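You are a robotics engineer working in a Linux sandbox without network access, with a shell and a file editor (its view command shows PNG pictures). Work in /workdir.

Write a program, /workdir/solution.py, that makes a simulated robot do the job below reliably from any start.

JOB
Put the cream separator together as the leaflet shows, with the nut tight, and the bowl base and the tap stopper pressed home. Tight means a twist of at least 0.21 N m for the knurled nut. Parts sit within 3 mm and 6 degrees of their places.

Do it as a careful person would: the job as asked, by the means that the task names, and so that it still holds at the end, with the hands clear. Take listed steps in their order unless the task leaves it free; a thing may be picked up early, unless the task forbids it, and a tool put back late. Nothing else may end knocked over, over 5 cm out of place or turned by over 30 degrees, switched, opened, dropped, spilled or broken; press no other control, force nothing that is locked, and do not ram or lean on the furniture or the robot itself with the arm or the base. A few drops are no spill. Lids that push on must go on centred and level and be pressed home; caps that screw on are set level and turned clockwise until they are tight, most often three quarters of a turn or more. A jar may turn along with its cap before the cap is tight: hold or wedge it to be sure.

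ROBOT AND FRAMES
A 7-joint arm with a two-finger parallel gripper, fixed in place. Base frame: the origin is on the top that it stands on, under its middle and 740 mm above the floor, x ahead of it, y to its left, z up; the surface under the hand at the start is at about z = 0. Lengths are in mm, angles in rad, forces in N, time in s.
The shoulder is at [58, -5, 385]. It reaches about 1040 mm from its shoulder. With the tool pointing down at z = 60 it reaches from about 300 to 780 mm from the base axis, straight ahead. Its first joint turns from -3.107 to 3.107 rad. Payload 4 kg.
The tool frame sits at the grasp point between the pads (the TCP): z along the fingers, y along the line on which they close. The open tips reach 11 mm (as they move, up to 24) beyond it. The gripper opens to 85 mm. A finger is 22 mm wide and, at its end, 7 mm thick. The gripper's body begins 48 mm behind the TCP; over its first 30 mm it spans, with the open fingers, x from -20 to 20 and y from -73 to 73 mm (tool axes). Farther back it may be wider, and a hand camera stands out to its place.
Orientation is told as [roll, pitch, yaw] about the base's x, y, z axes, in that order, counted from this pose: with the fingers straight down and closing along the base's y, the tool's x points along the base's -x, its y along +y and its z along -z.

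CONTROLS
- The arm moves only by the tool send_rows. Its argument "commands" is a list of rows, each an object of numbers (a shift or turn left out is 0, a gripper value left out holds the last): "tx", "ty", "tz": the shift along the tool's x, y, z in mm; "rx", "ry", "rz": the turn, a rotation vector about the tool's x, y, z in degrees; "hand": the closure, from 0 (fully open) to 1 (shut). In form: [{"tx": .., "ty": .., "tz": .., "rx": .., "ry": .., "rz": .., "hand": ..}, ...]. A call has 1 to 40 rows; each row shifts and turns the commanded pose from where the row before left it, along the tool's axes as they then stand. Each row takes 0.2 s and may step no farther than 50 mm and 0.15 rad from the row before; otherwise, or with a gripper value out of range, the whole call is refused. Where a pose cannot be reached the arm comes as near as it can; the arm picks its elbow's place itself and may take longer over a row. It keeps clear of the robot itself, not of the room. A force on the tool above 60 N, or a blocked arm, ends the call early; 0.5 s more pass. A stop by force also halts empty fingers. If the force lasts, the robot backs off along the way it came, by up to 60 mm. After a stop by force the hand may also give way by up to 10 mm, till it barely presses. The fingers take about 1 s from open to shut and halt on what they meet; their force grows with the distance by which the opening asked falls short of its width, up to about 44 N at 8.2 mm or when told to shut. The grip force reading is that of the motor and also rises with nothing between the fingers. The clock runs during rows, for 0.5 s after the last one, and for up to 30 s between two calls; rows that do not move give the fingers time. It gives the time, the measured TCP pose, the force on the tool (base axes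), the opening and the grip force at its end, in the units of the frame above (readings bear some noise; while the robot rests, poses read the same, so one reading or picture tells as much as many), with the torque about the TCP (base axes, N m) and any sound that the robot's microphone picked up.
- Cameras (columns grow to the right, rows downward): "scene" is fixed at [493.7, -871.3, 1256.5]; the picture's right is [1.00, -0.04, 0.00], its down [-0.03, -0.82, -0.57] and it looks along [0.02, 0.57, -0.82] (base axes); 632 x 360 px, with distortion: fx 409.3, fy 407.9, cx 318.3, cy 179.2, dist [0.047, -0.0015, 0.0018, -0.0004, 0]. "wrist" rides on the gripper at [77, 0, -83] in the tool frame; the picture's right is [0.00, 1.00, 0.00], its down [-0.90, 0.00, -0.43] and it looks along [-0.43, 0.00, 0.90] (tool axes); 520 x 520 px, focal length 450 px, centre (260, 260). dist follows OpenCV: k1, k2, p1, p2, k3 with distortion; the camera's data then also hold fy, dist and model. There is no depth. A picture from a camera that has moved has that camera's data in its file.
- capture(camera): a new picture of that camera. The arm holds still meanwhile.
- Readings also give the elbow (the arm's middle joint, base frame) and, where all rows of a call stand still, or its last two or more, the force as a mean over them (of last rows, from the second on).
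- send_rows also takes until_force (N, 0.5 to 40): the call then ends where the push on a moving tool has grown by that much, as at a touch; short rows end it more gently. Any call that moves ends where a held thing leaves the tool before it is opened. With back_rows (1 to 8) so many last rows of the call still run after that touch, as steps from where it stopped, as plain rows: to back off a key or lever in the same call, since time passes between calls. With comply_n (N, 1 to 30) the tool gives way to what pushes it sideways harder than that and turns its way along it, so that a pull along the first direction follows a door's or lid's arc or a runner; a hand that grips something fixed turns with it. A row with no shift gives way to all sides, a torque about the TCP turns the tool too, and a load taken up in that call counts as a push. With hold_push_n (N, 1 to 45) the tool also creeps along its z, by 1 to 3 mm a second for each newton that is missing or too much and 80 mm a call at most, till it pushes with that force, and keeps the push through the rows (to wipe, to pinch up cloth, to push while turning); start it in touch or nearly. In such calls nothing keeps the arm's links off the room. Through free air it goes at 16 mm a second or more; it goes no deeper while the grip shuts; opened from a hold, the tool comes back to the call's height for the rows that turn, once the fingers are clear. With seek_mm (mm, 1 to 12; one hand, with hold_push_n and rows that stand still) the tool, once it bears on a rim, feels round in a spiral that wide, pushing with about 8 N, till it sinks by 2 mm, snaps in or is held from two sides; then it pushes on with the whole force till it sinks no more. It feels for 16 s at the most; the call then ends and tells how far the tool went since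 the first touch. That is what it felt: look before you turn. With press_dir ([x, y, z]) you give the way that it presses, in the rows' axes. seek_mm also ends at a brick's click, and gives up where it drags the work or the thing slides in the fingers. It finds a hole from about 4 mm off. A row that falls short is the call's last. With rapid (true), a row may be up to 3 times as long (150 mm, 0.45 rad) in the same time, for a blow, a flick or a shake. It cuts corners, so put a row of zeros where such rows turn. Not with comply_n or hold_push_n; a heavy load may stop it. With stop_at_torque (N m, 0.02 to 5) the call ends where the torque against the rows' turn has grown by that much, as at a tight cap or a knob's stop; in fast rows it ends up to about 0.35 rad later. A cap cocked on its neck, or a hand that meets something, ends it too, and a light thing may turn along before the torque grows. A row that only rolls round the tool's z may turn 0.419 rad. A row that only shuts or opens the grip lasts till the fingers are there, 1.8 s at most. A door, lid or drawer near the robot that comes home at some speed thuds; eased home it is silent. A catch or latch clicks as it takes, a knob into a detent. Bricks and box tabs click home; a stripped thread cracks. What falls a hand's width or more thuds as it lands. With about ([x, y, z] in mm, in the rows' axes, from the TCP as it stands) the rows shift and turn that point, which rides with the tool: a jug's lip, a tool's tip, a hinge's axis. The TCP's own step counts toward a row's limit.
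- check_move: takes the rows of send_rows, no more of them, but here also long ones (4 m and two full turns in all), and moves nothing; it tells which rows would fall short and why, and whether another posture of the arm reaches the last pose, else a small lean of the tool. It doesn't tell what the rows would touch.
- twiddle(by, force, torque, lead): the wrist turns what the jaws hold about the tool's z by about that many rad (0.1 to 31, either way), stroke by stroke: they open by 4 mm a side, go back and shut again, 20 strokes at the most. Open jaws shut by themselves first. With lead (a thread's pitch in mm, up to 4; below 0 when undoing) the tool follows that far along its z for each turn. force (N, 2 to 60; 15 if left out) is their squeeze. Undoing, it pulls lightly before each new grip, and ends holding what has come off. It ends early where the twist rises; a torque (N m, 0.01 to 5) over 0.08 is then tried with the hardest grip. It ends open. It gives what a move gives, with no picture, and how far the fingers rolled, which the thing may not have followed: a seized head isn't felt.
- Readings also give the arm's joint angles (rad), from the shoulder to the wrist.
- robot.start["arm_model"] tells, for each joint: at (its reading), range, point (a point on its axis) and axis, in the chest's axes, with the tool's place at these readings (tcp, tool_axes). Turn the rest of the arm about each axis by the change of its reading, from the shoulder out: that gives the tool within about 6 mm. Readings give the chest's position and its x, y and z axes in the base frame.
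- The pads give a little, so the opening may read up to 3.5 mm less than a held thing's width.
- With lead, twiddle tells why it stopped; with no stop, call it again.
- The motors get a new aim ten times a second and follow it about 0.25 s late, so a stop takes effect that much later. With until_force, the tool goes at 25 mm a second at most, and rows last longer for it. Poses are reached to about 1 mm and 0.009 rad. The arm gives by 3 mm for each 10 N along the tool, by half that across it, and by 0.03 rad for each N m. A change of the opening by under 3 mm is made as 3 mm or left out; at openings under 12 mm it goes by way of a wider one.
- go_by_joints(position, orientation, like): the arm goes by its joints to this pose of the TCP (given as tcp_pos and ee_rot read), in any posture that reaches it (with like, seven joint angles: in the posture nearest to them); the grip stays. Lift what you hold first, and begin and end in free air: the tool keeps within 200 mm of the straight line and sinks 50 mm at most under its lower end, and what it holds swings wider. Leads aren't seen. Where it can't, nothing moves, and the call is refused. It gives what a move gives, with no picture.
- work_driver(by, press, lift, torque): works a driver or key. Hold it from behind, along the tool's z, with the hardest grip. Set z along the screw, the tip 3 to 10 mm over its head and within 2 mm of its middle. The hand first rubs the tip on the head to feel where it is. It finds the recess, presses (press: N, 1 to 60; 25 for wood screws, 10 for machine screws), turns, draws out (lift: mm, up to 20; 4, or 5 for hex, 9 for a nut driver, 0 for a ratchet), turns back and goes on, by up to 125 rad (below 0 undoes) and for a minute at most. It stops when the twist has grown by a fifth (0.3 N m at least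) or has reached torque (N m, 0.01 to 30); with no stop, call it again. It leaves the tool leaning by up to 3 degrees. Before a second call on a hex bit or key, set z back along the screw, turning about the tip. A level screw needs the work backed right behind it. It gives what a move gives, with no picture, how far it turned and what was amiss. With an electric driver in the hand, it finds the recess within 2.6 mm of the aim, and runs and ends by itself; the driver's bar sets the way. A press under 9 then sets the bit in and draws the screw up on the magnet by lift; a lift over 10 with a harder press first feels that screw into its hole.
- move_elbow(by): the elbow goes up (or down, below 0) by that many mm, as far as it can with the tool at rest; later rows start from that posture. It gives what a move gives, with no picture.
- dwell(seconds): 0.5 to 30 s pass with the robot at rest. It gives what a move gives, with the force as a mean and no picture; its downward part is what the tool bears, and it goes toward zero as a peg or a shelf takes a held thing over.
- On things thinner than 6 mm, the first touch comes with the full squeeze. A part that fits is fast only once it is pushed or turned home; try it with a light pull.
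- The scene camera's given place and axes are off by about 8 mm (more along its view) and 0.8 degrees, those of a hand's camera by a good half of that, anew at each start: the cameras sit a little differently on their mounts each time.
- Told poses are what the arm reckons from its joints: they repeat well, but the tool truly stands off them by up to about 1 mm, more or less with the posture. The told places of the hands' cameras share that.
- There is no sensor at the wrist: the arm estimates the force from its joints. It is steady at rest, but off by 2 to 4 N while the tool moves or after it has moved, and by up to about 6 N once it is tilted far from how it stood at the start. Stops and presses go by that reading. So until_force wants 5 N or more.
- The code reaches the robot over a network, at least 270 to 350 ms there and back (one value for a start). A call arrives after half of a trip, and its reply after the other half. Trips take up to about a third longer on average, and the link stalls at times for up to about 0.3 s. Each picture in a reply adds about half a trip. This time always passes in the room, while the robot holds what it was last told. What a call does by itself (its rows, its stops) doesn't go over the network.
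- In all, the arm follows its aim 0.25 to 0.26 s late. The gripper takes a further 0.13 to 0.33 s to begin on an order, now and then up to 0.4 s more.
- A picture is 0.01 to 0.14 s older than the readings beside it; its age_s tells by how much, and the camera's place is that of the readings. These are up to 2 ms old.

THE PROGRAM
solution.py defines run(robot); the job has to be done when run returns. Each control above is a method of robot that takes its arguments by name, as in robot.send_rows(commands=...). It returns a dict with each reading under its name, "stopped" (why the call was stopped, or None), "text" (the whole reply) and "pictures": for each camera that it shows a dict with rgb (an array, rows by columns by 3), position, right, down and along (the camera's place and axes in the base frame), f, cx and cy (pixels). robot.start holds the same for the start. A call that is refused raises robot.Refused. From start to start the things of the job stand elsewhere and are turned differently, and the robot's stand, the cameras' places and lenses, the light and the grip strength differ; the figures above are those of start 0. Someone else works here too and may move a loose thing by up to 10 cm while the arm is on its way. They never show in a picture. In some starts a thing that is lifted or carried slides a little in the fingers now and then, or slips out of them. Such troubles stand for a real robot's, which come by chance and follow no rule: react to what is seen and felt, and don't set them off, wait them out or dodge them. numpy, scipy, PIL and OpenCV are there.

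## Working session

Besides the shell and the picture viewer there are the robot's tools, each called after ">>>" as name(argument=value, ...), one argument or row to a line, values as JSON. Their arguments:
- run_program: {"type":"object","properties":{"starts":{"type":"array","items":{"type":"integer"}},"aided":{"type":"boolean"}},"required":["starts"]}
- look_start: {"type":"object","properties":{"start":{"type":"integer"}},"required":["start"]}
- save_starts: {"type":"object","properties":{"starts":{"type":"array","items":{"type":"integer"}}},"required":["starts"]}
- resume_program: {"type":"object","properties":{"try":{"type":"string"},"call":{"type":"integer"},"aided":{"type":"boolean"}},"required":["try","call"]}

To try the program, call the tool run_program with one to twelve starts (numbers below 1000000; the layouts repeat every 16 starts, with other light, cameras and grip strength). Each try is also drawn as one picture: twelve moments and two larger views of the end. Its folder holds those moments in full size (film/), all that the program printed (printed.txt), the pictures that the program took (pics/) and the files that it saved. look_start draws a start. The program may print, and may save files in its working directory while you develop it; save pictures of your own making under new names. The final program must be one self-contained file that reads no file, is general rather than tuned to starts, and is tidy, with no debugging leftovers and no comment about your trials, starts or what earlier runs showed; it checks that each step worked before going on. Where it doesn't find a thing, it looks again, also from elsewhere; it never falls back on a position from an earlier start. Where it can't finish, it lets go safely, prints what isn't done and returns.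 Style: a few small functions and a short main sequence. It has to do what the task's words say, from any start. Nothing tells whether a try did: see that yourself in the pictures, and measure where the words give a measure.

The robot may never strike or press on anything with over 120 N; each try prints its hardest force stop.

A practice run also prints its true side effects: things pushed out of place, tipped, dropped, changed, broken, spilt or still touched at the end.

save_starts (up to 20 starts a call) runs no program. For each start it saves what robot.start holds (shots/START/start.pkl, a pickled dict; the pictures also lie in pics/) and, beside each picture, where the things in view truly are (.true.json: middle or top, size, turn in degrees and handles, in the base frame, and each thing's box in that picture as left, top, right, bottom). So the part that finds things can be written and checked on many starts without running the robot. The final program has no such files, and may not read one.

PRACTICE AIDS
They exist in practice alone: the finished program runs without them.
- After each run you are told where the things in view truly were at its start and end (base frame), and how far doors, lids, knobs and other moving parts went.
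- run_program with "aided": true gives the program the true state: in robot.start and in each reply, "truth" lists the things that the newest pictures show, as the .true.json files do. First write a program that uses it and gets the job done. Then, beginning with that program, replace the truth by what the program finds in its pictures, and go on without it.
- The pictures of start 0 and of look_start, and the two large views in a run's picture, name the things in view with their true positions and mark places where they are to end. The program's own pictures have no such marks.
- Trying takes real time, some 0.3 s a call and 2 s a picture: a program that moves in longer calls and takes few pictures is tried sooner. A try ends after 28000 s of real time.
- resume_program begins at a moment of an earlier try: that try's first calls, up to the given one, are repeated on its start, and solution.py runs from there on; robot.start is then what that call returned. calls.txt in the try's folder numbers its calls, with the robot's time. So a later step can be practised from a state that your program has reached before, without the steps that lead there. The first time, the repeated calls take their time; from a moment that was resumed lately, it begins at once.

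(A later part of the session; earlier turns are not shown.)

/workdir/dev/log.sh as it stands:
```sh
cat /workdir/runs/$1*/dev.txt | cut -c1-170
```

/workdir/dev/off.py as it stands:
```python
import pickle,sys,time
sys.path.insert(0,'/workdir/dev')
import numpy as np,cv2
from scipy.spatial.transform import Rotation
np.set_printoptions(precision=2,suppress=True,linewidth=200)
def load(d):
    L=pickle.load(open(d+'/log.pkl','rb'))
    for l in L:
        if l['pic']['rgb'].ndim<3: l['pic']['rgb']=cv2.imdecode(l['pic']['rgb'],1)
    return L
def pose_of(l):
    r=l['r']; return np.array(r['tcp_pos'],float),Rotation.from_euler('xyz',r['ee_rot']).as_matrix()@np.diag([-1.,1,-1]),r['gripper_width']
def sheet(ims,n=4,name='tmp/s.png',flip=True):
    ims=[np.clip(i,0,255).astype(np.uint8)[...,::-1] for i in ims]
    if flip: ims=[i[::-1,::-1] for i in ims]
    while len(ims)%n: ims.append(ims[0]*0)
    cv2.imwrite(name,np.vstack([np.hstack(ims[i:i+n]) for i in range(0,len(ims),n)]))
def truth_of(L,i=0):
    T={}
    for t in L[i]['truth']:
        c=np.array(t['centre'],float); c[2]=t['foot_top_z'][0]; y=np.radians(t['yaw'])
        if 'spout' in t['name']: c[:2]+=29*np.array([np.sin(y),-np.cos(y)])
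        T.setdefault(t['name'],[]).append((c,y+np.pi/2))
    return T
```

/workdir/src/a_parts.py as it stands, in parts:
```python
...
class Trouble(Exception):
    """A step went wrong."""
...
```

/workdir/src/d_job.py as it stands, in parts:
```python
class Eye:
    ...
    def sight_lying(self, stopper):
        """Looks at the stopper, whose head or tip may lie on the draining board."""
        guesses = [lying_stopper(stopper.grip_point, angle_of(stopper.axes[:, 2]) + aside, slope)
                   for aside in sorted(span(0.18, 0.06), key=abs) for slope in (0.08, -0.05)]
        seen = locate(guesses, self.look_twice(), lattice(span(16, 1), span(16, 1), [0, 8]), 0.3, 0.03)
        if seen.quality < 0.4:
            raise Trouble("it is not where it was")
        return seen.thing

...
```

```bash
cd /workdir; cat tmp/c.py; cat dev/hook.py; cat dev/show.py; cat dev/build.sh; nproc; free -g
```

```text
import sys,glob
sys.path.insert(0,'/workdir/dev')
from off import *
exec(''.join(open('/workdir/src/'+f).read() for f in ('a_parts.py','b_arm.py','c_vision.py','d_job.py')))
np.set_printoptions(precision=1)
def V(l):
    p,a,w=pose_of(l); return View(l['pic'],(p,a),w,l['mount'])
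class A: pass
for d in sorted(glob.glob('runs/035*'))+['runs/032_start0']:
    L=load(d)
    for i,l in enumerate(L):
        if l.get('part')!='tap stopper' or i>108+12*(d[-1]=='2'): continue
        e=Eye(None,A()); e.arm.pose=pose_of(l)[:2]; g=Thing(STOPPER,*l['guess']); old=Thing(STOPPER,*l['seen'])
        k=l['kind']; t0=time.time()
        if k in('sight_lying','sight_seated'):
            if L[i-1].get('kind')!=k or L[i-1].get('seen')[0] is not l['seen'][0]: continue
            e.look_twice=lambda:[V(L[i-1]),V(l)]
        else: e.look=lambda:V(l)
        R=[]; _l=locate
        def locate(*a):
            r=_l(*a); R.append(r); return r
        try: t=getattr(e,k)(g)
        except Trouble: t=None
        locate=_l
        print(d[5:],i,k,[(r.found,r.due) for r in R],'old',old.foot,old.grip_point,'new',t and (t.foot,t.grip_point),round(time.time()-t0,1))


# ---------------- development hook
import pickle, time, sys, traceback
np.set_printoptions(precision=1, suppress=True, linewidth=200)
LOG = []; OUT = open('dev.txt', 'w'); T0 = time.time()
def dbg(*a):
    print(*a, file=OUT, flush=True)
class Spy:
    def __init__(s, r): s.r = r; s.start = r.start; s.Refused = r.Refused; s.n = 0; s.truth = None; s.clock = 0
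    def __getattr__(s, k):
        def f(**kw):
            r = getattr(s.r, k)(**kw); s.n += 1; s.clock = r.get('clock', s.clock)
            if k == 'capture':
                s.truth = r.get('truth'); s.pic = r['pictures'].get('wrist')
            if k == 'send_rows' and 'hand' in kw['commands'][0]: s.gripped = s.clock
            if k != 'capture' and (r.get('stopped') or k != 'send_rows') or r.get('heard'):
                why = str(r.get('stopped')).replace('the force on the tool changed by as much as was asked', 'force').split('; the commanded')[0]
                dbg(f"    #{s.n} {k[:4]} {[b for a,b in kw.items() if a!='commands']} p={r.get('tcp_pos')} F={r.get('ft_force')} w={r.get('gripper_width')} {r.get('heard') or ''} {r.get('fingers rolled','')} {why[:150]} {'+%.1fs' % (s.clock - s.gripped) if 'left the' in why else ''}")
            return r
        return f
_look = Eye.look
def look(s):
    v = _look(s); who = sys._getframe(1).f_code.co_name
    LOG.append(dict(name=who + ' ' + (JOB.todo[0].name if JOB.todo else ''), pic=dict(SPY.pic), r={k: v for k, v in s.arm.reply.items() if k not in ('pictures', 'text')}, truth=SPY.truth, mount=s.mount, call=SPY.n))
    LOG[-1]['pic']['rgb'] = cv2.imencode('.png', SPY.pic['rgb'])[1]
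    return v
Eye.look = look
QS = []
_fit = fit
def fit(*a):
    r = _fit(*a); QS.append(r); return r
def _sight(name, n):
    f = getattr(Eye, name)
    def g(s, guess, *a):
        QS.clear(); t = None
        try:
            t = f(s, guess, *a); return t
        finally:
            best = max(QS, key=lambda r: r.merit); u = t or best.thing; tr = ''
            c = u.place(UP * u.part.height / 2) + (u.axes[:, 0] * 29 if u.part.tube else 0)
            T = [x for x in (SPY.truth or []) if x['name'] == u.part.name]
            if T:
                x = min(T, key=lambda x: np.linalg.norm(c - x['centre'])); tr = f"err {c - x['centre']} tilt {x['tilt']}"
                if u.part.tube: tr += f" yaw {np.degrees(wrap(angle_of(u.axes[:,0]) - np.radians(x['yaw'] + 90))):.1f}"
            dbg(f"  [{len(LOG)-1}] #{SPY.n} {name[6:] or 'loose'}{'' if t else ' NONE'} q={QS[0].quality:.2f}/{best.quality:.2f} d={u.grip_point - guess.grip_point} turn={np.degrees(turn_of(u.axes @ guess.axes.T))} at={u.foot} {tr}")
            for l in LOG[-n:]: l.update(part=u.part.name, guess=(guess.foot, guess.axes), seen=(u.foot, u.axes), q=best.quality, kind=name)
    setattr(Eye, name, g)
for _n, _k in (('sight', 1), ('sight_held', 1), ('sight_lying', 2), ('sight_seated', 2)): _sight(_n, _k)
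def _wrap(name, show):
    f = getattr(Job, name)
    def g(s, *a, **k):
        r = f(s, *a, **k); m = show(s, r, *a)
        if m: dbg(m)
        return r
    setattr(Job, name, g)
_wrap('pick', lambda s, r, p: f"  picked cost={p.cost:.1f} swing={wrap(p.grasp[0]-bearing(p.thing.foot)):.2f} lean={p.grasp[1]} side={p.grasp[2]} hold={p.thing.part.hold[1]} w={s.arm.opening}")
_wrap('lower', lambda s, r, g: f"  lowered {'ok' if r else 'FAILED'} swing={wrap(tool_angles(s.arm.axes)[0]-bearing(s.arm.point)):.2f} lean={tool_angles(s.arm.axes)[1]:.2f} dz={s.arm.point[2]-carrying(s.held, g)[0][2]:.1f} miss={(s.held.carried_to(s.arm.pose).foot-g.foot)[:2]}")
_find_things = find_things
def find_things(views, parts, housing):
    r = _find_things(views, parts, housing)
    dbg(f"loose {len(r)}/{len(parts)} " + ' '.join(f"{t.part.name[-6:]}{t.foot.round().astype(int)}" for t in r)); return r
_wrap('take_stock', lambda s, r: f"housing {s.bench.housing.foot} front {np.degrees(angle_of(s.bench.housing.axes[:,0])):.0f} mount {s.eye.mount*[1,1,1,1e3,1e3,1e3]}")
_seat = Job.seat
def seat(s, part):
    dbg(f"== {part.name} #{SPY.n} t={SPY.clock} real={time.time()-T0:.0f} cpu={time.process_time():.0f}")
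    if part in (STOPPER,) and 'truth' in SPY.start: SPY.capture(camera='scene')
    STATES[SPY.n] = pickle.dumps(({k: _pack(v) for k, v in s.bench.__dict__.items()}, s.eye.mount, _pack(s.todo)))
    return _seat(s, part)
Job.seat = seat
STATES = {}
def _pack(v):
    if isinstance(v, Thing): return ('T', v.part.name, v.foot, v.axes)
    if isinstance(v, Part): return ('P', v.name)
    if isinstance(v, list): return [_pack(x) for x in v]
    return v
def _unpack(v):
    P = {p.name: p for p in LEAFLET_ORDER + [HOUSING]}
    if isinstance(v, tuple) and v and isinstance(v[0], str): return Thing(P[v[1]], v[2], v[3]) if v[0] == 'T' else P[v[1]]
    if isinstance(v, list): return [_unpack(x) for x in v]
    return v
_init = Job.__init__
def init(s, r):
    global JOB; JOB = s; _init(s, r)
Job.__init__ = init
_print = print
def print(*a, **k):
    _print(*a, **k)
    if 'file' not in k: _print('!!', *a, file=OUT, flush=True)
_run = run
RESUME = None
def run(robot):
    global SPY, LEAFLET_ORDER
    SPY = Spy(robot)
    if RESUME:
        bench, mount, todo = pickle.loads(RESUME)
        bench = {k: _unpack(v) for k, v in bench.items()}; todo = _unpack(todo)
        def take_stock(s):
            s.bench = Bench.__new__(Bench); s.bench.__dict__.update(bench); s.eye.mount = mount; s.todo = list(todo)
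        Job.take_stock = take_stock
        LEAFLET_ORDER = list(todo)
    try:
        _run(SPY)
    finally:
        dbg(f"end #{SPY.n} t={SPY.clock} real={time.time()-T0:.0f} cpu={time.process_time():.0f}")
        pickle.dump(LOG, open('log.pkl', 'wb')); pickle.dump(STATES, open('states.pkl', 'wb'))
import sys,glob
sys.path.insert(0,'/workdir/dev')
from off import *
exec(open('/workdir/src/a_parts.py').read()+open('/workdir/src/b_arm.py').read()+open('/workdir/src/c_vision.py').read())
P={p.name:p for p in LEAFLET_ORDER}
d=glob.glob(f'/workdir/runs/{sys.argv[1]}*')[0]
L=load(d); ims=[]
for i in map(int,sys.argv[2:]):
    l=L[i]; p,a,w=pose_of(l); v=View(l['pic'],(p,a),w,l['mount']); im=l['pic']['rgb'].copy()
    im=(255*(im/255.)**0.7).astype(np.uint8)
    if 'seen' in l:
        for key,c in (('guess',(255,0,0)),('seen',(0,255,0))):
            t=Thing(P[l['part']],*l[key]); pts,_=visible_edges(t,v)
            for q in v.pixels(t.place(pts))[::2]: 
                x,y=int(round(q[0])),int(round(q[1]))
                if 0<=x<520 and 0<=y<520: cv2.circle(im,(x,y),1,c,-1)
    im=np.ascontiguousarray(im); cv2.putText(im,f"{i} {l['name']}",(5,15),0,0.5,(255,255,0),1)
    ims.append(im)
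sheet(ims,min(len(ims),3),name='/workdir/tmp/s.png',flip=False)
cd /workdir
cat src/a_parts.py src/b_arm.py src/c_vision.py src/d_job.py > solution.py
[ "$1" = final ] && exit
cat dev/hook.py >> solution.py
if [ -n "$1" ]; then python3 - "$1" "$2" >> solution.py <<'P'
import sys,pickle,glob
S=pickle.load(open(glob.glob(f'runs/{sys.argv[1]}*/states.pkl')[0],'rb'))
print('RESUME =',repr(S[int(sys.argv[2])]))
P
fi
2
               total        used        free      shared  buff/cache   available
Mem:               3           0           3           0           0           3
Swap:              0           0           0
```

```bash
cd /workdir; python3 dev/show.py 035_start1 107 108; bash dev/log.sh 035_start1 | tail -30
```

```text
  [100] #489 loose q=0.78/0.78 d=[ 0.5 -0.6 -0. ] turn=[-0.1 -0.   0.5] at=[320.5 -69.7   9.2] 
  picked cost=2.3 swing=-0.94 lean=-0.5 side=1 hold=72 w=21.6
  [101] #496 held q=0.27/0.67 d=[0.5 4.7 2.2] turn=[-17.1  -2.   -0.1] at=[482.2  -5.3 270.6] 
    #499 send [7] p=[475.7, 20.5, 285.0] F=[-0.4, -2.2, 1.6] w=21.6   stopped in row 9: force
  lowered FAILED swing=-1.51 lean=0.77 dz=21.1 miss=[-0.9 -0.4]
  [102] #501 held q=0.60/0.69 d=[-0.2 -0.1 -0. ] turn=[-0.  0.  0.] at=[478.2  10.2 265.1] 
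    #503 send [7] p=[477.7, 20.9, 265.4] F=[-0.2, -3.4, 0.8] w=21.6   stopped in row 9: force
  lowered ok swing=-1.50 lean=0.77 dz=1.5 miss=[ 0.1 -0.2]
  [104] #510 seated NONE q=0.14/0.14 d=[7.6 0.6 2.3] turn=[-2.2  4.6 -0. ] at=[481.    8.6 185.7] 
  [106] #515 seated NONE q=0.12/0.13 d=[-0.7  1.3 -1.4] turn=[-4.4  0.7 -0. ] at=[477.6   6.5 182. ] 
loose 1/1 topper[857 420   2]
  [116] #540 lying NONE q=0.28/0.28 d=[ 1.7 -0.3 -3.7] turn=[ 1.6  1.4 -0.4] at=[858.2 420.   -4.6] 
!! tap stopper: it is not where it was
  [118] #547 seated NONE q=0.11/0.14 d=[ 5.2 -6.6 -1.3] turn=[ 2.3  3.9 -0. ] at=[479.4   7.1 182.1] 
  [120] #552 seated NONE q=0.12/0.13 d=[-0.9  0.8 -1.1] turn=[-4.1  0.6 -0. ] at=[477.5   6.4 182.3] 
loose 1/1 topper[922 326   8]
  [130] #575 lying NONE q=0.35/0.35 d=[ 9.9  4.1 -2.4] turn=[ 0.2  0.1 -4.1] at=[935.3 333.9   6.1] 
!! tap stopper: it is not where it was
  [132] #582 seated NONE q=0.10/0.14 d=[ 5.  -6.8 -1.8] turn=[ 2.8  3.8 -0. ] at=[479.4   7.6 181.6] 
  [134] #587 seated NONE q=0.13/0.13 d=[-0.9  1.4 -2.1] turn=[-4.4  0.6 -0. ] at=[477.5   6.6 181.3] 
loose 1/1 topper[912 360   8]
  [144] #610 lying NONE q=0.29/0.37 d=[-8.1  7.5 12. ] turn=[-1.6 -1.7 -1.2] at=[902.4 366.2  22.7] 
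!! tap stopper: it is not where it was
  [146] #617 seated NONE q=0.17/0.17 d=[-2.7 -1.3 -3. ] turn=[-0.3  0.4  0. ] at=[476.    9.1 180.2] 
  [148] #622 seated NONE q=0.14/0.14 d=[-0.4  0.3  0. ] turn=[-0.4  0.8 -0. ] at=[477.8  10.6 183.2] 
loose 1/1 topper[957 421   6]
  [158] #645 lying NONE q=0.19/0.19 d=[ 4.8 -4.  -3.3] turn=[ 1.8 -1.6  3.1] at=[958.9 419.8   5.7] 
!! tap stopper: it is not where it was
!! Stopped: the arm did not get where it was sent. Not done: tap stopper.
end #650 t=1261.0 real=1904 cpu=81Traceback (most recent call last):
  File "/workdir/dev/show.py", line 9, in <module>
    l=L[i]; p,a,w=pose_of(l); v=View(l['pic'],(p,a),w,l['mount']); im=l['pic']['rgb'].copy()
      ~^^^
IndexError: list index out of range
```

```bash
cd /workdir; cat dev/log.sh; sed -i "s|d=glob.glob(f'/workdir/runs/{sys.argv\[1\]}\*')\[0\]|d=sorted(glob.glob(f'/workdir/runs/{sys.argv[1]}*'))[0]|" dev/show.py; python3 dev/show.py 035_start1 107 108; tail -22 runs/035_start1/dev.txt
```

```text
cat /workdir/runs/$1*/dev.txt | cut -c1-170
  picked cost=1.5 swing=0.11 lean=0.45 side=1 hold=23 w=14.1
  [100] #471 held q=0.66/0.66 d=[0.2 1.  0. ] turn=[ 0. -0.  0.] at=[511.3  49.3 199.6] err [-0.7  1.3 -0.9] tilt 0
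    #474 send [7] p=[502.8, 46.5, 192.2] F=[0.2, -2.4, -1.1] w=13.6   stopped in row 6: force
  lowered ok swing=-0.11 lean=0.46 dz=0.2 miss=[ 0.2 -0.2]
  [102] #481 seated q=0.72/0.72 d=[-1.  -1.4  0.2] turn=[ 0.1 -0.2  0. ] at=[510.9  46.3 153. ] err [-0.2  1.3 -0.5] tilt 0
== milk tank #481 t=986.7 real=1580 cpu=54
  [103] #484 loose q=0.90/0.90 d=[ 0.2 -0.  -0. ] turn=[-0. -0.  0.] at=[ 259.8 -161.7   -0.1] err [ 0.8  0.3 -0.6] tilt 0
  picked cost=0.1 swing=-0.64 lean=0 side=-1 hold=73 w=2.9
  [104] #491 held q=0.59/0.76 d=[-4.7  0.4 -0.2] turn=[ 0.6  0.1 -0. ] at=[507.3  48.6 199.2] err [0.4 0.3 0.7] tilt 0
    #493 send [7] p=[497.4, 122.8, 244.3] F=[-0.7, -2.2, -2.3] w=2.9   stopped in row 4: force
  lowered ok swing=-0.01 lean=-0.00 dz=0.3 miss=[0.4 0. ]
  [106] #499 seated q=0.92/0.92 d=[ 0.7 -1.5 -0.1] turn=[ 0.1 -0.1  0. ] at=[513.6  45.8 172.7] err [-0.4  0.7 -0.8] tilt 0
== tap stopper #499 t=1022.3 real=1613 cpu=56
  [108] #505 lying q=0.24/0.47 d=[-0.5  0.8 -0.9] turn=[ 0.3  0.2 -0. ] at=[  85.  -234.     5.5] 
  [109] #508 loose q=0.55/0.55 d=[ 0.1  0.2 -0. ] turn=[-0. -0.  0.] at=[  85.1 -233.9    5.4] 
  picked cost=1.9 swing=1.03 lean=-0.5 side=1 hold=72 w=21.6
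  [110] #516 held q=0.57/0.69 d=[-0.6  0.5 -0. ] turn=[ 0.  0. -0.] at=[513.5  45.8 266.2] 
    #518 send [7] p=[513.1, 60.6, 265.0] F=[0.2, -1.7, 2.6] w=21.6   stopped in row 9: force
  lowered ok swing=-1.61 lean=1.00 dz=0.4 miss=[ 0.6 -0.8]
  [112] #525 seated q=0.51/0.51 d=[ 0.7 -0.4  0.2] turn=[ 0.1 -0.2  0. ] at=[514.5  45.5 183.6] 
    #529 send [40] p=[515.3, 46.4, 287.3] F=[0.7, -2.0, 1.9] w=0.0 snap  stopped in row 7: force
end #533 t=1091.0 real=1676 cpu=59
```

View /workdir/tmp/s.png

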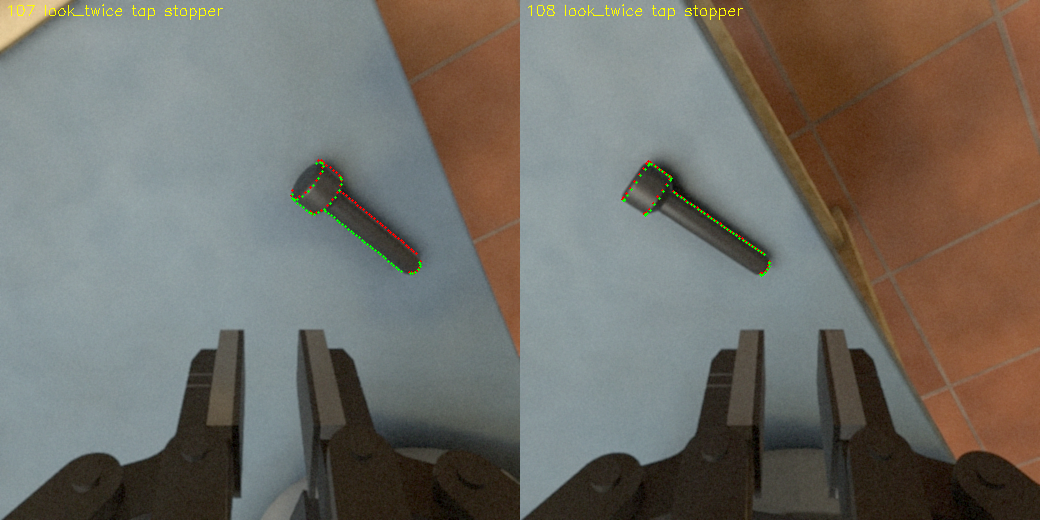

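```bash
cd /workdir; python3 - <<'P'
s=open('src/d_job.py').read()
s=s.replace("""        if seen.quality < 0.4:
            raise Trouble("it is not where it was")
        return seen.thing""","""        if seen.quality < 0.3:
            raise Trouble("it is not where it was")
        return seen.thing""")
open('src/d_job.py','w').write(s)
P
bash dev/build.sh; python3 -c "import solution"; rm -f dev.txt; df -h /workdir | tail -1; du -sh runs
```

```text
/dev/vda        252G  3.1G   79G   4% /
1.6G	runs
```

>>> run_program(
  starts=[19,20,21,22,23,24,25,26,27,28,30,31],
  aided=true,
)

```text
start 19: the program ran to its end; ended at 378 s after 187 calls; force stops 0; side effects: none; picture: runs/036_start19/film.png
truly, at the start (base frame, mm): sealing ring middle [325.0, -383.0, 20.0], turned 42.0 degrees; milk distributor middle [627.0, -78.0, 28.0], turned 124.0 degrees; bowl disc middle [386.0, -335.0, 27.0], turned 42.0 degrees; bowl disc middle [445.0, -283.0, 27.0], turned 42.0 degrees; bowl disc middle [503.0, -231.0, 27.0], turned 42.0 degrees; bowl disc middle [561.0, -179.0, 27.0], turned 42.0 degrees; bowl disc middle [336.0, -278.0, 27.0], turned 42.0 degrees; bowl disc middle [394.0, -226.0, 27.0], turned 42.0 degrees; bowl disc middle [452.0, -174.0, 27.0], turned 42.0 degrees; top disc middle [510.0, -122.0, 31.0], turned 42.0 degrees; bowl hood middle [817.0, 48.0, 34.0], turned 31.0 degrees; milk spout middle [633.0, 190.0, 21.0], turned -115.0 degrees; cream spout middle [740.0, 373.0, 23.0], turned -21.0 degrees; float chamber middle [388.0, 19.0, 19.0], turned -68.0 degrees; float middle [872.0, 185.0, 12.0], turned -84.0 degrees; milk tank middle [216.0, -112.0, 37.0], turned 54.0 degrees
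truly, at the end (base frame, mm): sealing ring middle [329.0, -384.0, 20.0], turned 27.0 degrees; milk distributor middle [627.0, -78.0, 28.0], turned 124.0 degrees; bowl disc middle [386.0, -335.0, 27.0], turned 42.0 degrees; bowl disc middle [445.0, -283.0, 27.0], turned 42.0 degrees; bowl disc middle [503.0, -231.0, 27.0], turned 42.0 degrees; bowl disc middle [561.0, -179.0, 27.0], turned 42.0 degrees; bowl disc middle [336.0, -278.0, 27.0], turned 42.0 degrees; bowl disc middle [394.0, -226.0, 27.0], turned 42.0 degrees; bowl disc middle [452.0, -174.0, 27.0], turned 42.0 degrees; top disc middle [510.0, -122.0, 31.0], turned 42.0 degrees; bowl hood middle [817.0, 48.0, 34.0], turned 31.0 degrees; milk spout middle [633.0, 190.0, 21.0], turned -115.0 degrees; cream spout middle [740.0, 373.0, 23.0], turned -21.0 degrees; float chamber middle [388.0, 19.0, 19.0], turned -68.0 degrees; float middle [872.0, 185.0, 12.0], turned -84.0 degrees; milk tank middle [216.0, -112.0, 37.0], turned 54.0 degrees
sealing ring: it slipped out of the fingers
sealing ring: the arm did not get where it was sent
sealing ring: it is out of reach
sealing ring: it is out of reach
sealing ring: it is out of reach
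sealing ring: it is out of reach
sealing ring: it is out of reach
Stopped: the sealing ring could not be put in. Not done: sealing ring, milk distributor, bowl disc, bowl disc, bowl disc, bowl disc, bowl disc, bowl disc, bowl disc, top disc, bowl hood, knurled nut, milk spout, cream spout, float chamber, float, milk tank, tap stopper.

start 20: the program ran to its end; ended at 1047 s after 515 calls; force stops 0; side effects: none; picture: runs/036_start20/film.png
truly, at the start (base frame, mm): sealing ring middle [332.0, -411.0, 20.0], turned 45.0 degrees; milk distributor middle [656.0, -102.0, 28.0], turned -98.0 degrees; bowl disc middle [390.0, -360.0, 27.0], turned 45.0 degrees; bowl disc middle [446.0, -305.0, 27.0], turned 45.0 degrees; bowl disc middle [501.0, -250.0, 27.0], turned 45.0 degrees; bowl disc middle [557.0, -196.0, 27.0], turned 45.0 degrees; bowl disc middle [337.0, -306.0, 27.0], turned 45.0 degrees; bowl disc middle [392.0, -251.0, 27.0], turned 45.0 degrees; bowl disc middle [448.0, -196.0, 27.0], turned 45.0 degrees; top disc middle [503.0, -142.0, 31.0], turned 45.0 degrees; bowl hood middle [838.0, 105.0, 34.0], turned 42.0 degrees; milk spout middle [604.0, 160.0, 21.0], turned 58.0 degrees; cream spout middle [728.0, 272.0, 23.0], turned 45.0 degrees; float chamber middle [407.0, -29.0, 19.0], turned 35.0 degrees; float middle [903.0, 207.0, 12.0], turned 51.0 degrees; milk tank middle [262.0, -172.0, 37.0], turned 50.0 degrees
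truly, at the end (base frame, mm): milk spout middle [506.0, 17.0, 92.0], turned 167.0 degrees; cream spout middle [538.0, 60.0, 128.0], turned -60.0 degrees; float chamber middle [514.0, 47.0, 162.0], turned 50.0 degrees; milk tank middle [514.0, 48.0, 210.0], turned 124.0 degrees; tap stopper middle [514.0, 48.0, 223.0], turned 97.0 degrees; cream separator leaflet middle [291.0, 218.0, 133.0], turned 47.0 degrees

start 21: the program ran to its end; ended at 1217 s after 629 calls; force stops 0; side effects: none; picture: runs/036_start21/film.png
truly, at the start (base frame, mm): sealing ring middle [322.0, -406.0, 20.0], turned 45.0 degrees; milk distributor middle [607.0, -45.0, 28.0], turned 57.0 degrees; bowl disc middle [381.0, -355.0, 27.0], turned 45.0 degrees; bowl disc middle [436.0, -300.0, 27.0], turned 45.0 degrees; bowl disc middle [491.0, -244.0, 27.0], turned 45.0 degrees; bowl disc middle [546.0, -189.0, 27.0], turned 45.0 degrees; bowl disc middle [327.0, -301.0, 27.0], turned 45.0 degrees; bowl disc middle [382.0, -246.0, 27.0], turned 45.0 degrees; bowl disc middle [437.0, -191.0, 27.0], turned 45.0 degrees; top disc middle [492.0, -136.0, 31.0], turned 45.0 degrees; bowl hood middle [853.0, 114.0, 34.0], turned 31.0 degrees; milk spout middle [666.0, 166.0, 21.0], turned 51.0 degrees; cream spout middle [769.0, 283.0, 23.0], turned -124.0 degrees; float chamber middle [377.0, -67.0, 19.0], turned -23.0 degrees; float middle [939.0, 184.0, 12.0], turned 120.0 degrees; milk tank middle [229.0, -168.0, 37.0], turned 43.0 degrees
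truly, at the end (base frame, mm): sealing ring middle [513.0, 47.0, 63.0], turned 96.0 degrees; bowl hood middle [513.0, 45.0, 99.0], turned 31.0 degrees; milk spout middle [506.0, 19.0, 92.0], turned 166.0 degrees; cream spout middle [769.0, 283.0, 23.0], turned -124.0 degrees; float chamber middle [377.0, -67.0, 19.0], turned -23.0 degrees; float middle [939.0, 184.0, 12.0], turned 120.0 degrees; milk tank middle [229.0, -168.0, 37.0], turned 43.0 degrees; bowl base middle [513.0, 46.0, 99.0], turned 51.0 degrees; knurled nut middle [513.0, 46.0, 139.0], turned -28.0 degrees; tap stopper middle [529.0, -295.0, 9.0], turned -30.0 degrees; cream separator leaflet middle [396.0, 270.0, 133.0], turned 54.0 degrees
cream spout: the arm did not get where it was sent
cream spout: the arm did not get where it was sent
cream spout: the arm did not get where it was sent
cream spout: the fingers met something on their way down
cream spout: the arm did not get where it was sent
cream spout: the arm did not get where it was sent
cream spout: the arm did not get where it was sent
Stopped: the cream spout could not be put in. Not done: cream spout, float chamber, float, milk tank, tap stopper.

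start 22: the program ran to its end; ended at 1133 s after 556 calls; force stops 0; side effects: none; picture: runs/036_start22/film.png
truly, at the start (base frame, mm): sealing ring middle [302.0, -409.0, 20.0], turned 44.0 degrees; milk distributor middle [404.0, 123.0, 28.0], turned -153.0 degrees; bowl disc middle [362.0, -358.0, 27.0], turned 44.0 degrees; bowl disc middle [417.0, -303.0, 27.0], turned 44.0 degrees; bowl disc middle [473.0, -248.0, 27.0], turned 44.0 degrees; bowl disc middle [529.0, -194.0, 27.0], turned 44.0 degrees; bowl disc middle [308.0, -303.0, 27.0], turned 44.0 degrees; bowl disc middle [364.0, -249.0, 27.0], turned 44.0 degrees; bowl disc middle [420.0, -194.0, 27.0], turned 44.0 degrees; top disc middle [476.0, -140.0, 31.0], turned 44.0 degrees; bowl hood middle [760.0, 116.0, 34.0], turned -90.0 degrees; milk spout middle [554.0, 236.0, 21.0], turned -142.0 degrees; cream spout middle [816.0, 346.0, 23.0], turned 10.0 degrees; float chamber middle [342.0, -32.0, 19.0], turned 44.0 degrees; float middle [840.0, 52.0, 12.0], turned -151.0 degrees; milk tank middle [220.0, -149.0, 37.0], turned 43.0 degrees
truly, at the end (base frame, mm): milk spout middle [505.0, 17.0, 92.0], turned 164.0 degrees; cream spout middle [539.0, 61.0, 128.0], turned -60.0 degrees; float chamber middle [514.0, 46.0, 162.0], turned 29.0 degrees; milk tank middle [513.0, 47.0, 210.0], turned -3.0 degrees; tap stopper middle [513.0, 47.0, 223.0], turned -101.0 degrees; cream separator leaflet middle [267.0, 244.0, 133.0], turned 44.0 degrees
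knurled nut: the fingers missed it

start 23: the program ran to its end; ended at 1006 s after 512 calls; force stops 0; side effects: none; picture: runs/036_start23/film.png
truly, at the start (base frame, mm): sealing ring middle [339.0, -425.0, 20.0], turned 46.0 degrees; milk distributor middle [608.0, 3.0, 28.0], turned -140.0 degrees; bowl disc middle [396.0, -372.0, 27.0], turned 46.0 degrees; bowl disc middle [450.0, -316.0, 27.0], turned 46.0 degrees; bowl disc middle [504.0, -259.0, 27.0], turned 46.0 degrees; bowl disc middle [558.0, -203.0, 27.0], turned 46.0 degrees; bowl disc middle [341.0, -320.0, 27.0], turned 46.0 degrees; bowl disc middle [395.0, -263.0, 27.0], turned 46.0 degrees; bowl disc middle [449.0, -207.0, 27.0], turned 46.0 degrees; top disc middle [503.0, -150.0, 31.0], turned 46.0 degrees; bowl hood middle [761.0, 34.0, 34.0], turned -11.0 degrees; milk spout middle [613.0, 196.0, 21.0], turned 32.0 degrees; cream spout middle [670.0, 377.0, 23.0], turned 56.0 degrees; float chamber middle [408.0, -43.0, 19.0], turned -6.0 degrees; float middle [841.0, 239.0, 12.0], turned 39.0 degrees; milk tank middle [236.0, -164.0, 37.0], turned 79.0 degrees
truly, at the end (base frame, mm): milk spout middle [507.0, 18.0, 92.0], turned 168.0 degrees; cream spout middle [538.0, 60.0, 128.0], turned -60.0 degrees; float chamber middle [514.0, 46.0, 162.0], turned 10.0 degrees; milk tank middle [513.0, 45.0, 210.0], turned 80.0 degrees; tap stopper middle [513.0, 45.0, 223.0], turned -106.0 degrees; cream separator leaflet middle [316.0, 240.0, 133.0], turned 48.0 degrees

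start 24: the program ran to its end; ended at 1334 s after 678 calls; force stops 0; side effects: none; picture: runs/036_start24/film.png
truly, at the start (base frame, mm): sealing ring middle [323.0, -429.0, 20.0], turned 44.0 degrees; milk distributor middle [597.0, -42.0, 28.0], turned 152.0 degrees; bowl disc middle [382.0, -378.0, 27.0], turned 44.0 degrees; bowl disc middle [438.0, -324.0, 27.0], turned 44.0 degrees; bowl disc middle [494.0, -270.0, 27.0], turned 44.0 degrees; bowl disc middle [550.0, -216.0, 27.0], turned 44.0 degrees; bowl disc middle [329.0, -324.0, 27.0], turned 44.0 degrees; bowl disc middle [385.0, -270.0, 27.0], turned 44.0 degrees; bowl disc middle [441.0, -215.0, 27.0], turned 44.0 degrees; top disc middle [497.0, -161.0, 31.0], turned 44.0 degrees; bowl hood middle [823.0, 123.0, 34.0], turned -161.0 degrees; milk spout middle [635.0, 138.0, 21.0], turned 46.0 degrees; cream spout middle [732.0, 415.0, 23.0], turned -85.0 degrees; float chamber middle [414.0, -28.0, 19.0], turned -131.0 degrees; float middle [771.0, 212.0, 12.0], turned -112.0 degrees; milk tank middle [199.0, -163.0, 37.0], turned 41.0 degrees
truly, at the end (base frame, mm): sealing ring middle [513.0, 47.0, 63.0], turned 105.0 degrees; milk distributor middle [512.0, 46.0, 94.0], turned 161.0 degrees; bowl disc middle [382.0, -378.0, 27.0], turned 44.0 degrees; bowl disc middle [438.0, -324.0, 27.0], turned 44.0 degrees; bowl disc middle [511.0, 46.0, 89.0], turned 37.0 degrees; bowl disc middle [511.0, 46.0, 81.0], turned 44.0 degrees; bowl disc middle [329.0, -324.0, 27.0], turned 44.0 degrees; bowl disc middle [584.0, -46.0, 7.0], turned 164.0 degrees; bowl disc middle [511.0, 46.0, 85.0], turned 37.0 degrees; top disc middle [497.0, -161.0, 31.0], turned 44.0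 degrees; bowl hood middle [823.0, 123.0, 34.0], turned -161.0 degrees; milk spout middle [635.0, 138.0, 21.0], turned 46.0 degrees; cream spout middle [732.0, 415.0, 23.0], turned -85.0 degrees; float chamber middle [413.0, -28.0, 19.0], turned -132.0 degrees; float middle [771.0, 212.0, 12.0], turned -112.0 degrees; milk tank middle [199.0, -163.0, 37.0], turned 41.0 degrees
sealing ring: the fingers met something on their way down
bowl disc: it slipped out of the fingers
bowl disc: it would not go down in its place
bowl disc: it would not go down in its place
bowl disc: it would not go down in its place
bowl disc: it would not go down in its place
bowl disc: it would not go down in its place
bowl disc: it would not go down in its place
Stopped: the bowl disc could not be put in. Not done: bowl disc, bowl disc, bowl disc, bowl disc, top disc, bowl hood, knurled nut, milk spout, cream spout, float chamber, float, milk tank, tap stopper.

start 25: the program ran to its end; ended at 2398 s after 1144 calls; force stops 0; side effects: none; picture: runs/036_start25/film.png
truly, at the start (base frame, mm): sealing ring middle [328.0, -419.0, 20.0], turned 44.0 degrees; milk distributor middle [684.0, -30.0, 28.0], turned -157.0 degrees; bowl disc middle [387.0, -368.0, 27.0], turned 44.0 degrees; bowl disc middle [443.0, -314.0, 27.0], turned 44.0 degrees; bowl disc middle [499.0, -259.0, 27.0], turned 44.0 degrees; bowl disc middle [555.0, -205.0, 27.0], turned 44.0 degrees; bowl disc middle [334.0, -314.0, 27.0], turned 44.0 degrees; bowl disc middle [390.0, -259.0, 27.0], turned 44.0 degrees; bowl disc middle [446.0, -205.0, 27.0], turned 44.0 degrees; top disc middle [502.0, -151.0, 31.0], turned 44.0 degrees; bowl hood middle [749.0, 42.0, 34.0], turned 46.0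 degrees; milk spout middle [578.0, 173.0, 21.0], turned 38.0 degrees; cream spout middle [724.0, 274.0, 23.0], turned 44.0 degrees; float chamber middle [393.0, 0.0, 19.0], turned 116.0 degrees; float middle [888.0, 300.0, 12.0], turned -56.0 degrees; milk tank middle [229.0, -144.0, 37.0], turned 35.0 degrees
truly, at the end (base frame, mm): milk spout middle [506.0, 18.0, 92.0], turned 166.0 degrees; cream spout middle [539.0, 63.0, 128.0], turned -58.0 degrees; float chamber middle [515.0, 47.0, 162.0], turned 150.0 degrees; milk tank middle [516.0, 47.0, 210.0], turned -1.0 degrees; tap stopper middle [176.0, -317.0, 9.0], turned -151.0 degrees; cream separator leaflet middle [290.0, 227.0, 133.0], turned 46.0 degrees
cream spout: the fingers missed it
milk tank: it slipped out of the fingers
tap stopper: it would not go down in its place
tap stopper: it would not go down in its place
tap stopper: it would not go down in its place
tap stopper: it would not go down in its place
tap stopper: it would not go down in its place
tap stopper: it would not go down in its place
tap stopper: it is not where it was
Stopped: the tap stopper could not be put in. Not done: tap stopper.

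start 26: the program ran to its end; ended at 1186 s after 588 calls; force stops 0; side effects: none; picture: runs/036_start26/film.png
truly, at the start (base frame, mm): sealing ring middle [320.0, -416.0, 20.0], turned 46.0 degrees; milk distributor middle [596.0, -80.0, 28.0], turned 66.0 degrees; bowl disc middle [378.0, -363.0, 27.0], turned 46.0 degrees; bowl disc middle [432.0, -307.0, 27.0], turned 46.0 degrees; bowl disc middle [485.0, -250.0, 27.0], turned 46.0 degrees; bowl disc middle [539.0, -194.0, 27.0], turned 46.0 degrees; bowl disc middle [323.0, -311.0, 27.0], turned 46.0 degrees; bowl disc middle [377.0, -254.0, 27.0], turned 46.0 degrees; bowl disc middle [430.0, -198.0, 27.0], turned 46.0 degrees; top disc middle [484.0, -142.0, 31.0], turned 46.0 degrees; bowl hood middle [836.0, 124.0, 34.0], turned 36.0 degrees; milk spout middle [666.0, 179.0, 21.0], turned 57.0 degrees; cream spout middle [798.0, 326.0, 23.0], turned 106.0 degrees; float chamber middle [397.0, -13.0, 19.0], turned 177.0 degrees; float middle [915.0, 199.0, 12.0], turned -83.0 degrees; milk tank middle [231.0, -164.0, 37.0], turned 48.0 degrees
truly, at the end (base frame, mm): milk spout middle [504.0, 18.0, 92.0], turned 164.0 degrees; cream spout middle [537.0, 62.0, 128.0], turned -56.0 degrees; float chamber middle [513.0, 46.0, 162.0], turned -153.0 degrees; milk tank middle [514.0, 47.0, 210.0], turned 35.0 degrees; tap stopper middle [514.0, 47.0, 223.0], turned -134.0 degrees; cream separator leaflet middle [304.0, 257.0, 133.0], turned 47.0 degrees
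bowl base: it is not where it was
bowl disc: it slipped out of the fingers

start 27: the program ran to its end; ended at 1022 s after 508 calls; force stops 0; side effects: none; picture: runs/036_start27/film.png
truly, at the start (base frame, mm): sealing ring middle [358.0, -406.0, 20.0], turned 47.0 degrees; milk distributor middle [458.0, -44.0, 28.0], turned 104.0 degrees; bowl disc middle [415.0, -353.0, 27.0], turned 47.0 degrees; bowl disc middle [468.0, -297.0, 27.0], turned 47.0 degrees; bowl disc middle [522.0, -240.0, 27.0], turned 47.0 degrees; bowl disc middle [576.0, -183.0, 27.0], turned 47.0 degrees; bowl disc middle [360.0, -301.0, 27.0], turned 47.0 degrees; bowl disc middle [413.0, -244.0, 27.0], turned 47.0 degrees; bowl disc middle [467.0, -188.0, 27.0], turned 47.0 degrees; top disc middle [520.0, -131.0, 31.0], turned 47.0 degrees; bowl hood middle [802.0, 95.0, 34.0], turned 40.0 degrees; milk spout middle [661.0, 156.0, 21.0], turned -50.0 degrees; cream spout middle [782.0, 325.0, 23.0], turned -128.0 degrees; float chamber middle [333.0, -2.0, 19.0], turned -42.0 degrees; float middle [890.0, 224.0, 12.0], turned -102.0 degrees; milk tank middle [207.0, -173.0, 37.0], turned 47.0 degrees
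truly, at the end (base frame, mm): milk spout middle [506.0, 18.0, 92.0], turned 165.0 degrees; cream spout middle [538.0, 61.0, 128.0], turned -59.0 degrees; float chamber middle [514.0, 46.0, 162.0], turned -72.0 degrees; milk tank middle [514.0, 47.0, 210.0], turned 35.0 degrees; tap stopper middle [514.0, 47.0, 223.0], turned -108.0 degrees; cream separator leaflet middle [265.0, 229.0, 133.0], turned 46.0 degrees

start 28: the program ran to its end; ended at 618 s after 316 calls; force stops 0; side effects: none; picture: runs/036_start28/film.png
truly, at the start (base frame, mm): sealing ring middle [319.0, -391.0, 20.0], turned 43.0 degrees; milk distributor middle [558.0, -57.0, 28.0], turned -58.0 degrees; bowl disc middle [380.0, -342.0, 27.0], turned 43.0 degrees; bowl disc middle [437.0, -290.0, 27.0], turned 43.0 degrees; bowl disc middle [495.0, -237.0, 27.0], turned 43.0 degrees; bowl disc middle [552.0, -184.0, 27.0], turned 43.0 degrees; bowl disc middle [328.0, -286.0, 27.0], turned 43.0 degrees; bowl disc middle [386.0, -234.0, 27.0], turned 43.0 degrees; bowl disc middle [443.0, -181.0, 27.0], turned 43.0 degrees; top disc middle [501.0, -128.0, 31.0], turned 43.0 degrees; bowl hood middle [759.0, 83.0, 34.0], turned 36.0 degrees; milk spout middle [600.0, 198.0, 21.0], turned -139.0 degrees; cream spout middle [790.0, 333.0, 23.0], turned 33.0 degrees; float chamber middle [382.0, 12.0, 19.0], turned -141.0 degrees; float middle [875.0, 180.0, 12.0], turned 108.0 degrees; milk tank middle [247.0, -157.0, 37.0], turned 43.0 degrees
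truly, at the end (base frame, mm): sealing ring middle [513.0, 47.0, 63.0], turned 100.0 degrees; milk distributor middle [512.0, 46.0, 94.0], turned -60.0 degrees; bowl disc middle [380.0, -342.0, 27.0], turned 43.0 degrees; bowl disc middle [437.0, -290.0, 27.0], turned 43.0 degrees; bowl disc middle [495.0, -237.0, 27.0], turned 43.0 degrees; bowl disc middle [512.0, 46.0, 93.0], turned -33.0 degrees; bowl disc middle [328.0, -286.0, 27.0], turned 43.0 degrees; bowl disc middle [386.0, -234.0, 27.0], turned 43.0 degrees; bowl disc middle [443.0, -181.0, 27.0], turned 43.0 degrees; top disc middle [512.0, 46.0, 85.0], turned 42.0 degrees; bowl hood middle [759.0, 83.0, 34.0], turned 36.0 degrees; milk spout middle [600.0, 198.0, 21.0], turned -139.0 degrees; cream spout middle [790.0, 333.0, 23.0], turned 33.0 degrees; float chamber middle [382.0, 12.0, 19.0], turned -141.0 degrees; float middle [875.0, 180.0, 12.0], turned 108.0 degrees; milk tank middle [247.0, -157.0, 37.0], turned 43.0 degrees
milk distributor: the fingers missed it
Stopped: the bowl disc could not be put in. Not done: bowl disc, bowl disc, bowl disc, bowl disc, bowl disc, bowl disc, top disc, bowl hood, knurled nut, milk spout, cream spout, float chamber, float, milk tank, tap stopper.

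start 30: the program ran to its end; ended at 1065 s after 530 calls; force stops 0; side effects: none; picture: runs/036_start30/film.png
truly, at the start (base frame, mm): sealing ring middle [274.0, -448.0, 20.0], turned 45.0 degrees; milk distributor middle [593.0, -115.0, 28.0], turned 154.0 degrees; bowl disc middle [333.0, -396.0, 27.0], turned 45.0 degrees; bowl disc middle [388.0, -340.0, 27.0], turned 45.0 degrees; bowl disc middle [443.0, -285.0, 27.0], turned 45.0 degrees; bowl disc middle [498.0, -230.0, 27.0], turned 45.0 degrees; bowl disc middle [279.0, -342.0, 27.0], turned 45.0 degrees; bowl disc middle [334.0, -287.0, 27.0], turned 45.0 degrees; bowl disc middle [389.0, -231.0, 27.0], turned 45.0 degrees; top disc middle [444.0, -176.0, 31.0], turned 45.0 degrees; bowl hood middle [764.0, 72.0, 34.0], turned 49.0 degrees; milk spout middle [595.0, 137.0, 21.0], turned -122.0 degrees; cream spout middle [772.0, 307.0, 23.0], turned 144.0 degrees; float chamber middle [338.0, -106.0, 19.0], turned 45.0 degrees; float middle [900.0, 152.0, 12.0], turned -56.0 degrees; milk tank middle [157.0, -213.0, 37.0], turned 46.0 degrees
truly, at the end (base frame, mm): milk spout middle [470.0, -17.0, 92.0], turned 164.0 degrees; cream spout middle [503.0, 26.0, 128.0], turned -58.0 degrees; float chamber middle [479.0, 11.0, 162.0], turned 61.0 degrees; milk tank middle [480.0, 11.0, 210.0], turned -176.0 degrees; tap stopper middle [480.0, 11.0, 223.0], turned 107.0 degrees; cream separator leaflet middle [347.0, 284.0, 133.0], turned 52.0 degrees

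start 31: the program ran to its end; ended at 2280 s after 1114 calls; force stops 0; side effects: none; picture: runs/036_start31/film.png
truly, at the start (base frame, mm): sealing ring middle [335.0, -394.0, 20.0], turned 47.0 degrees; milk distributor middle [622.0, -69.0, 28.0], turned -124.0 degrees; bowl disc middle [392.0, -341.0, 27.0], turned 47.0 degrees; bowl disc middle [446.0, -284.0, 27.0], turned 47.0 degrees; bowl disc middle [499.0, -227.0, 27.0], turned 47.0 degrees; bowl disc middle [553.0, -171.0, 27.0], turned 47.0 degrees; bowl disc middle [337.0, -288.0, 27.0], turned 47.0 degrees; bowl disc middle [391.0, -232.0, 27.0], turned 47.0 degrees; bowl disc middle [444.0, -175.0, 27.0], turned 47.0 degrees; top disc middle [498.0, -118.0, 31.0], turned 47.0 degrees; bowl hood middle [840.0, 145.0, 34.0], turned 45.0 degrees; milk spout middle [557.0, 176.0, 21.0], turned 135.0 degrees; cream spout middle [707.0, 366.0, 23.0], turned 154.0 degrees; float chamber middle [383.0, 65.0, 19.0], turned -127.0 degrees; float middle [901.0, 215.0, 12.0], turned 131.0 degrees; milk tank middle [245.0, -109.0, 37.0], turned 51.0 degrees
truly, at the end (base frame, mm): milk spout middle [504.0, 17.0, 92.0], turned 164.0 degrees; cream spout middle [537.0, 59.0, 128.0], turned -59.0 degrees; float chamber middle [511.0, 42.0, 162.0], turned -127.0 degrees; milk tank middle [512.0, 41.0, 210.0], turned 55.0 degrees; tap stopper middle [512.0, 41.0, 224.0], turned -108.0 degrees; cream separator leaflet middle [282.0, 228.0, 133.0], turned 46.0 degrees
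bowl hood: the fingers missed it
tap stopper: it would not go down in its place
tap stopper: it would not go down in its place
tap stopper: it would not go down in its place
tap stopper: it would not go down in its place
tap stopper: it would not go down in its place
tap stopper: it would not go down in its place
Stopped: the tap stopper could not be put in. Not done: tap stopper.
```

```bash
cd /workdir; ls runs | tail -14; for s in 19 21; do echo "=== $s"; cat runs/036_start$s/dev.txt | cut -c1-200 | grep -n -A60 -m1 -E "== (sealing ring|cream spout)" | head -5; done; cut -c1-220 runs/036_start19/dev.txt | head -60
```

```text
035_start14
035_start2
036_start19
036_start20
036_start21
036_start22
036_start23
036_start24
036_start25
036_start26
036_start27
036_start28
036_start30
036_start31
=== 19
11:== sealing ring #67 t=138.9 real=211 cpu=22
12-  [24] #72 loose q=0.84/0.84 d=[-1.4  0.4 -0. ] turn=[ 0. -0.  0.] at=[ 325.1 -383.9   18. ] err [ 0.1 -0.9 -0. ] tilt 0
13-  picked cost=33.2 swing=-1.45 lean=0.85 side=-1 hold=4 w=5.7
14-    #77 send [] p=[355.7, -401.3, 139.5] F=[-0.2, 1.4, -0.9] w=0.0   stopped in row 4: the held thing left the tool +3.3s
15-!! sealing ring: it slipped out of the fingers
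=== 21
12:== sealing ring #82 t=183.8 real=256 cpu=48
13-  [32] #87 loose q=0.75/0.75 d=[-0.3 -0.1  0. ] turn=[0. 0. 0.] at=[ 322.  -407.4   18. ] err [ 0.  -1.4  0. ] tilt 0
14-  picked cost=33.1 swing=1.78 lean=0.85 side=1 hold=4 w=5.3
15-  [33] #95 held q=0.60/0.82 d=[-0.9 -4.5  3.9] turn=[-0.1  0.1 -0. ] at=[511.   42.1 172.6] err [-0.  -0.9  1.6] tilt 3
16-    #97 send [7] p=[547.2, 40.1, 90.3] F=[1.1, -0.3, 2.3] w=5.3   stopped in row 12: force 
loose 19/19 k tank[ 217 -113    0]  spout[607 204   0]  spout[730 346   0] hamber[389  20   0] l base[709 -12   0] l hood[818  49   0] ibutor[629 -77   0] l disc[ 395 -227   20] l disc[ 504 -231   20] l disc[ 337 -279   
housing [513.5  46.8  -0.2] front -45 mount [-1.1  1.9  2.6  6.9  0.8 -6.7]
== bowl base #43 t=79.0 real=152 cpu=21
  [20] #46 loose q=0.71/0.71 d=[-0.4 -0.7  0. ] turn=[ 0. -0.  0.] at=[708.7 -12.6   0. ] 
  picked cost=0.0 swing=-0.03 lean=0 side=1 hold=90 w=13.7
  [21] #53 held q=0.66/0.66 d=[ 0.1 -0.9 -0. ] turn=[0.3 0.1 0. ] at=[514.2  46.2 116.4] 
    #56 send [7] p=[513.2, 47.3, 140.4] F=[-0.9, -0.5, 0.3] w=13.7   stopped in row 7: force 
  lowered ok swing=0.11 lean=0.00 dz=0.3 miss=[ 0.3 -0.1]
  [23] #63 seated q=0.77/0.78 d=[-0.3 -0.4  0.5] turn=[ 0.2 -0.3  0. ] at=[513.6  46.8  54.3] 
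    #67 send [40] p=[513.6, 46.3, 169.4] F=[-1.2, 0.1, 2.9] w=0.0 snap  stopped in row 7: force 
== sealing ring #67 t=138.9 real=211 cpu=22
  [24] #72 loose q=0.84/0.84 d=[-1.4  0.4 -0. ] turn=[ 0. -0.  0.] at=[ 325.1 -383.9   18. ] err [ 0.1 -0.9 -0. ] tilt 0
  picked cost=33.2 swing=-1.45 lean=0.85 side=-1 hold=4 w=5.7
    #77 send [] p=[355.7, -401.3, 139.5] F=[-0.2, 1.4, -0.9] w=0.0   stopped in row 4: the held thing left the tool +3.3s
!! sealing ring: it slipped out of the fingers
  [26] #86 seated NONE q=0.34/0.38 d=[1.5 0.2 1.2] turn=[-1.8  4.6 -0. ] at=[514.7  46.9  62. ] err [184.8 431.   44. ] tilt 0
  [28] #91 seated NONE q=0.34/0.39 d=[ 0.6 -2.7  1.6] turn=[4.6 1.  0. ] at=[514.   44.4  62.4] err [184.  428.3  44.4] tilt 0
loose 18/18 k tank[ 218 -112    0]  spout[607 204   0]  spout[730 347   0] hamber[389  21   0] l hood[818  50   0] ibutor[629 -76   0] l disc[ 447 -282   20] l disc[ 505 -230   20] l disc[ 454 -173   20] l disc[ 396 -226
  [37] #113 loose q=0.81/0.81 d=[-1.2  0.5 -0. ] turn=[ 0. -0. -0.] at=[ 330.5 -383.5   18. ] err [ 0.5  0.5 -0. ] tilt 0
  picked cost=32.1 swing=-1.46 lean=0.85 side=-1 hold=4 w=4.6
!! sealing ring: the arm did not get where it was sent
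  [38] #125 held q=0.75/0.81 d=[ 4.6  4.1 -0. ] turn=[-0. -0.  0.] at=[ 334.3 -380.1  116.5] err [ 0.3 -0.1 -0.5] tilt 2
    #128 send [7] p=[355.9, -406.1, 40.2] F=[-0.1, 0.6, 1.2] w=4.6   stopped in row 11: force 
  lowered ok swing=-1.47 lean=0.85 dz=-0.9 miss=[-0.6 -0.3]
  [40] #140 seated NONE q=0.36/0.40 d=[2.  0.6 1.4] turn=[1.6 4.6 0. ] at=[515.1  47.5  62.2] err [186.3 431.4  44.2] tilt 0
  [42] #145 seated q=0.33/0.40 d=[ 1.  -1.6  1.6] turn=[4.4 1.5 0.1] at=[514.4  45.5  62.4] err [185.5 429.3  44.4] tilt 0
!! sealing ring: it is out of reach
  [44] #152 seated q=0.33/0.40 d=[2.2 0.5 1.5] turn=[1.7 4.5 0. ] at=[515.4  47.4  62.4] err [186.5 431.4  44.3] tilt 0
!! sealing ring: it is out of reach
  [46] #159 seated NONE q=0.37/0.38 d=[2.  0.5 1.2] turn=[1.6 4.7 0. ] at=[515.2  47.4  62. ] err [186.4 431.3  44. ] tilt 0
  [48] #164 seated q=0.30/0.39 d=[ 0.9 -1.7  1.5] turn=[5.  0.4 0. ] at=[514.4  45.4  62.3] err [185.4 429.3  44.3] tilt 0
!! sealing ring: it is out of reach
  [50] #171 seated q=0.32/0.38 d=[2.  0.7 1.4] turn=[1.3 4.8 0.1] at=[515.2  47.6  62.2] err [186.3 431.5  44.2] tilt 0
!! sealing ring: it is out of reach
  [52] #178 seated q=0.33/0.39 d=[2.2 1.3 1.5] turn=[-1.7  4.6 -0. ] at=[515.3  48.   62.3] err [186.5 432.   44.3] tilt 0
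!! sealing ring: it is out of reach
  [54] #185 seated q=0.33/0.40 d=[1.9 1.2 1.7] turn=[-1.3  4.6 -0. ] at=[515.1  47.9  62.5] err [186.3 431.9  44.5] tilt 0
!! Stopped: the sealing ring could not be put in. Not done: sealing ring, milk distributor, bowl disc, bowl disc, bowl disc, bowl disc, bowl disc, bowl disc, bowl disc, top disc, bowl hood, knurled nut, milk spout, cream
end #187 t=378.1 real=459 cpu=46
```

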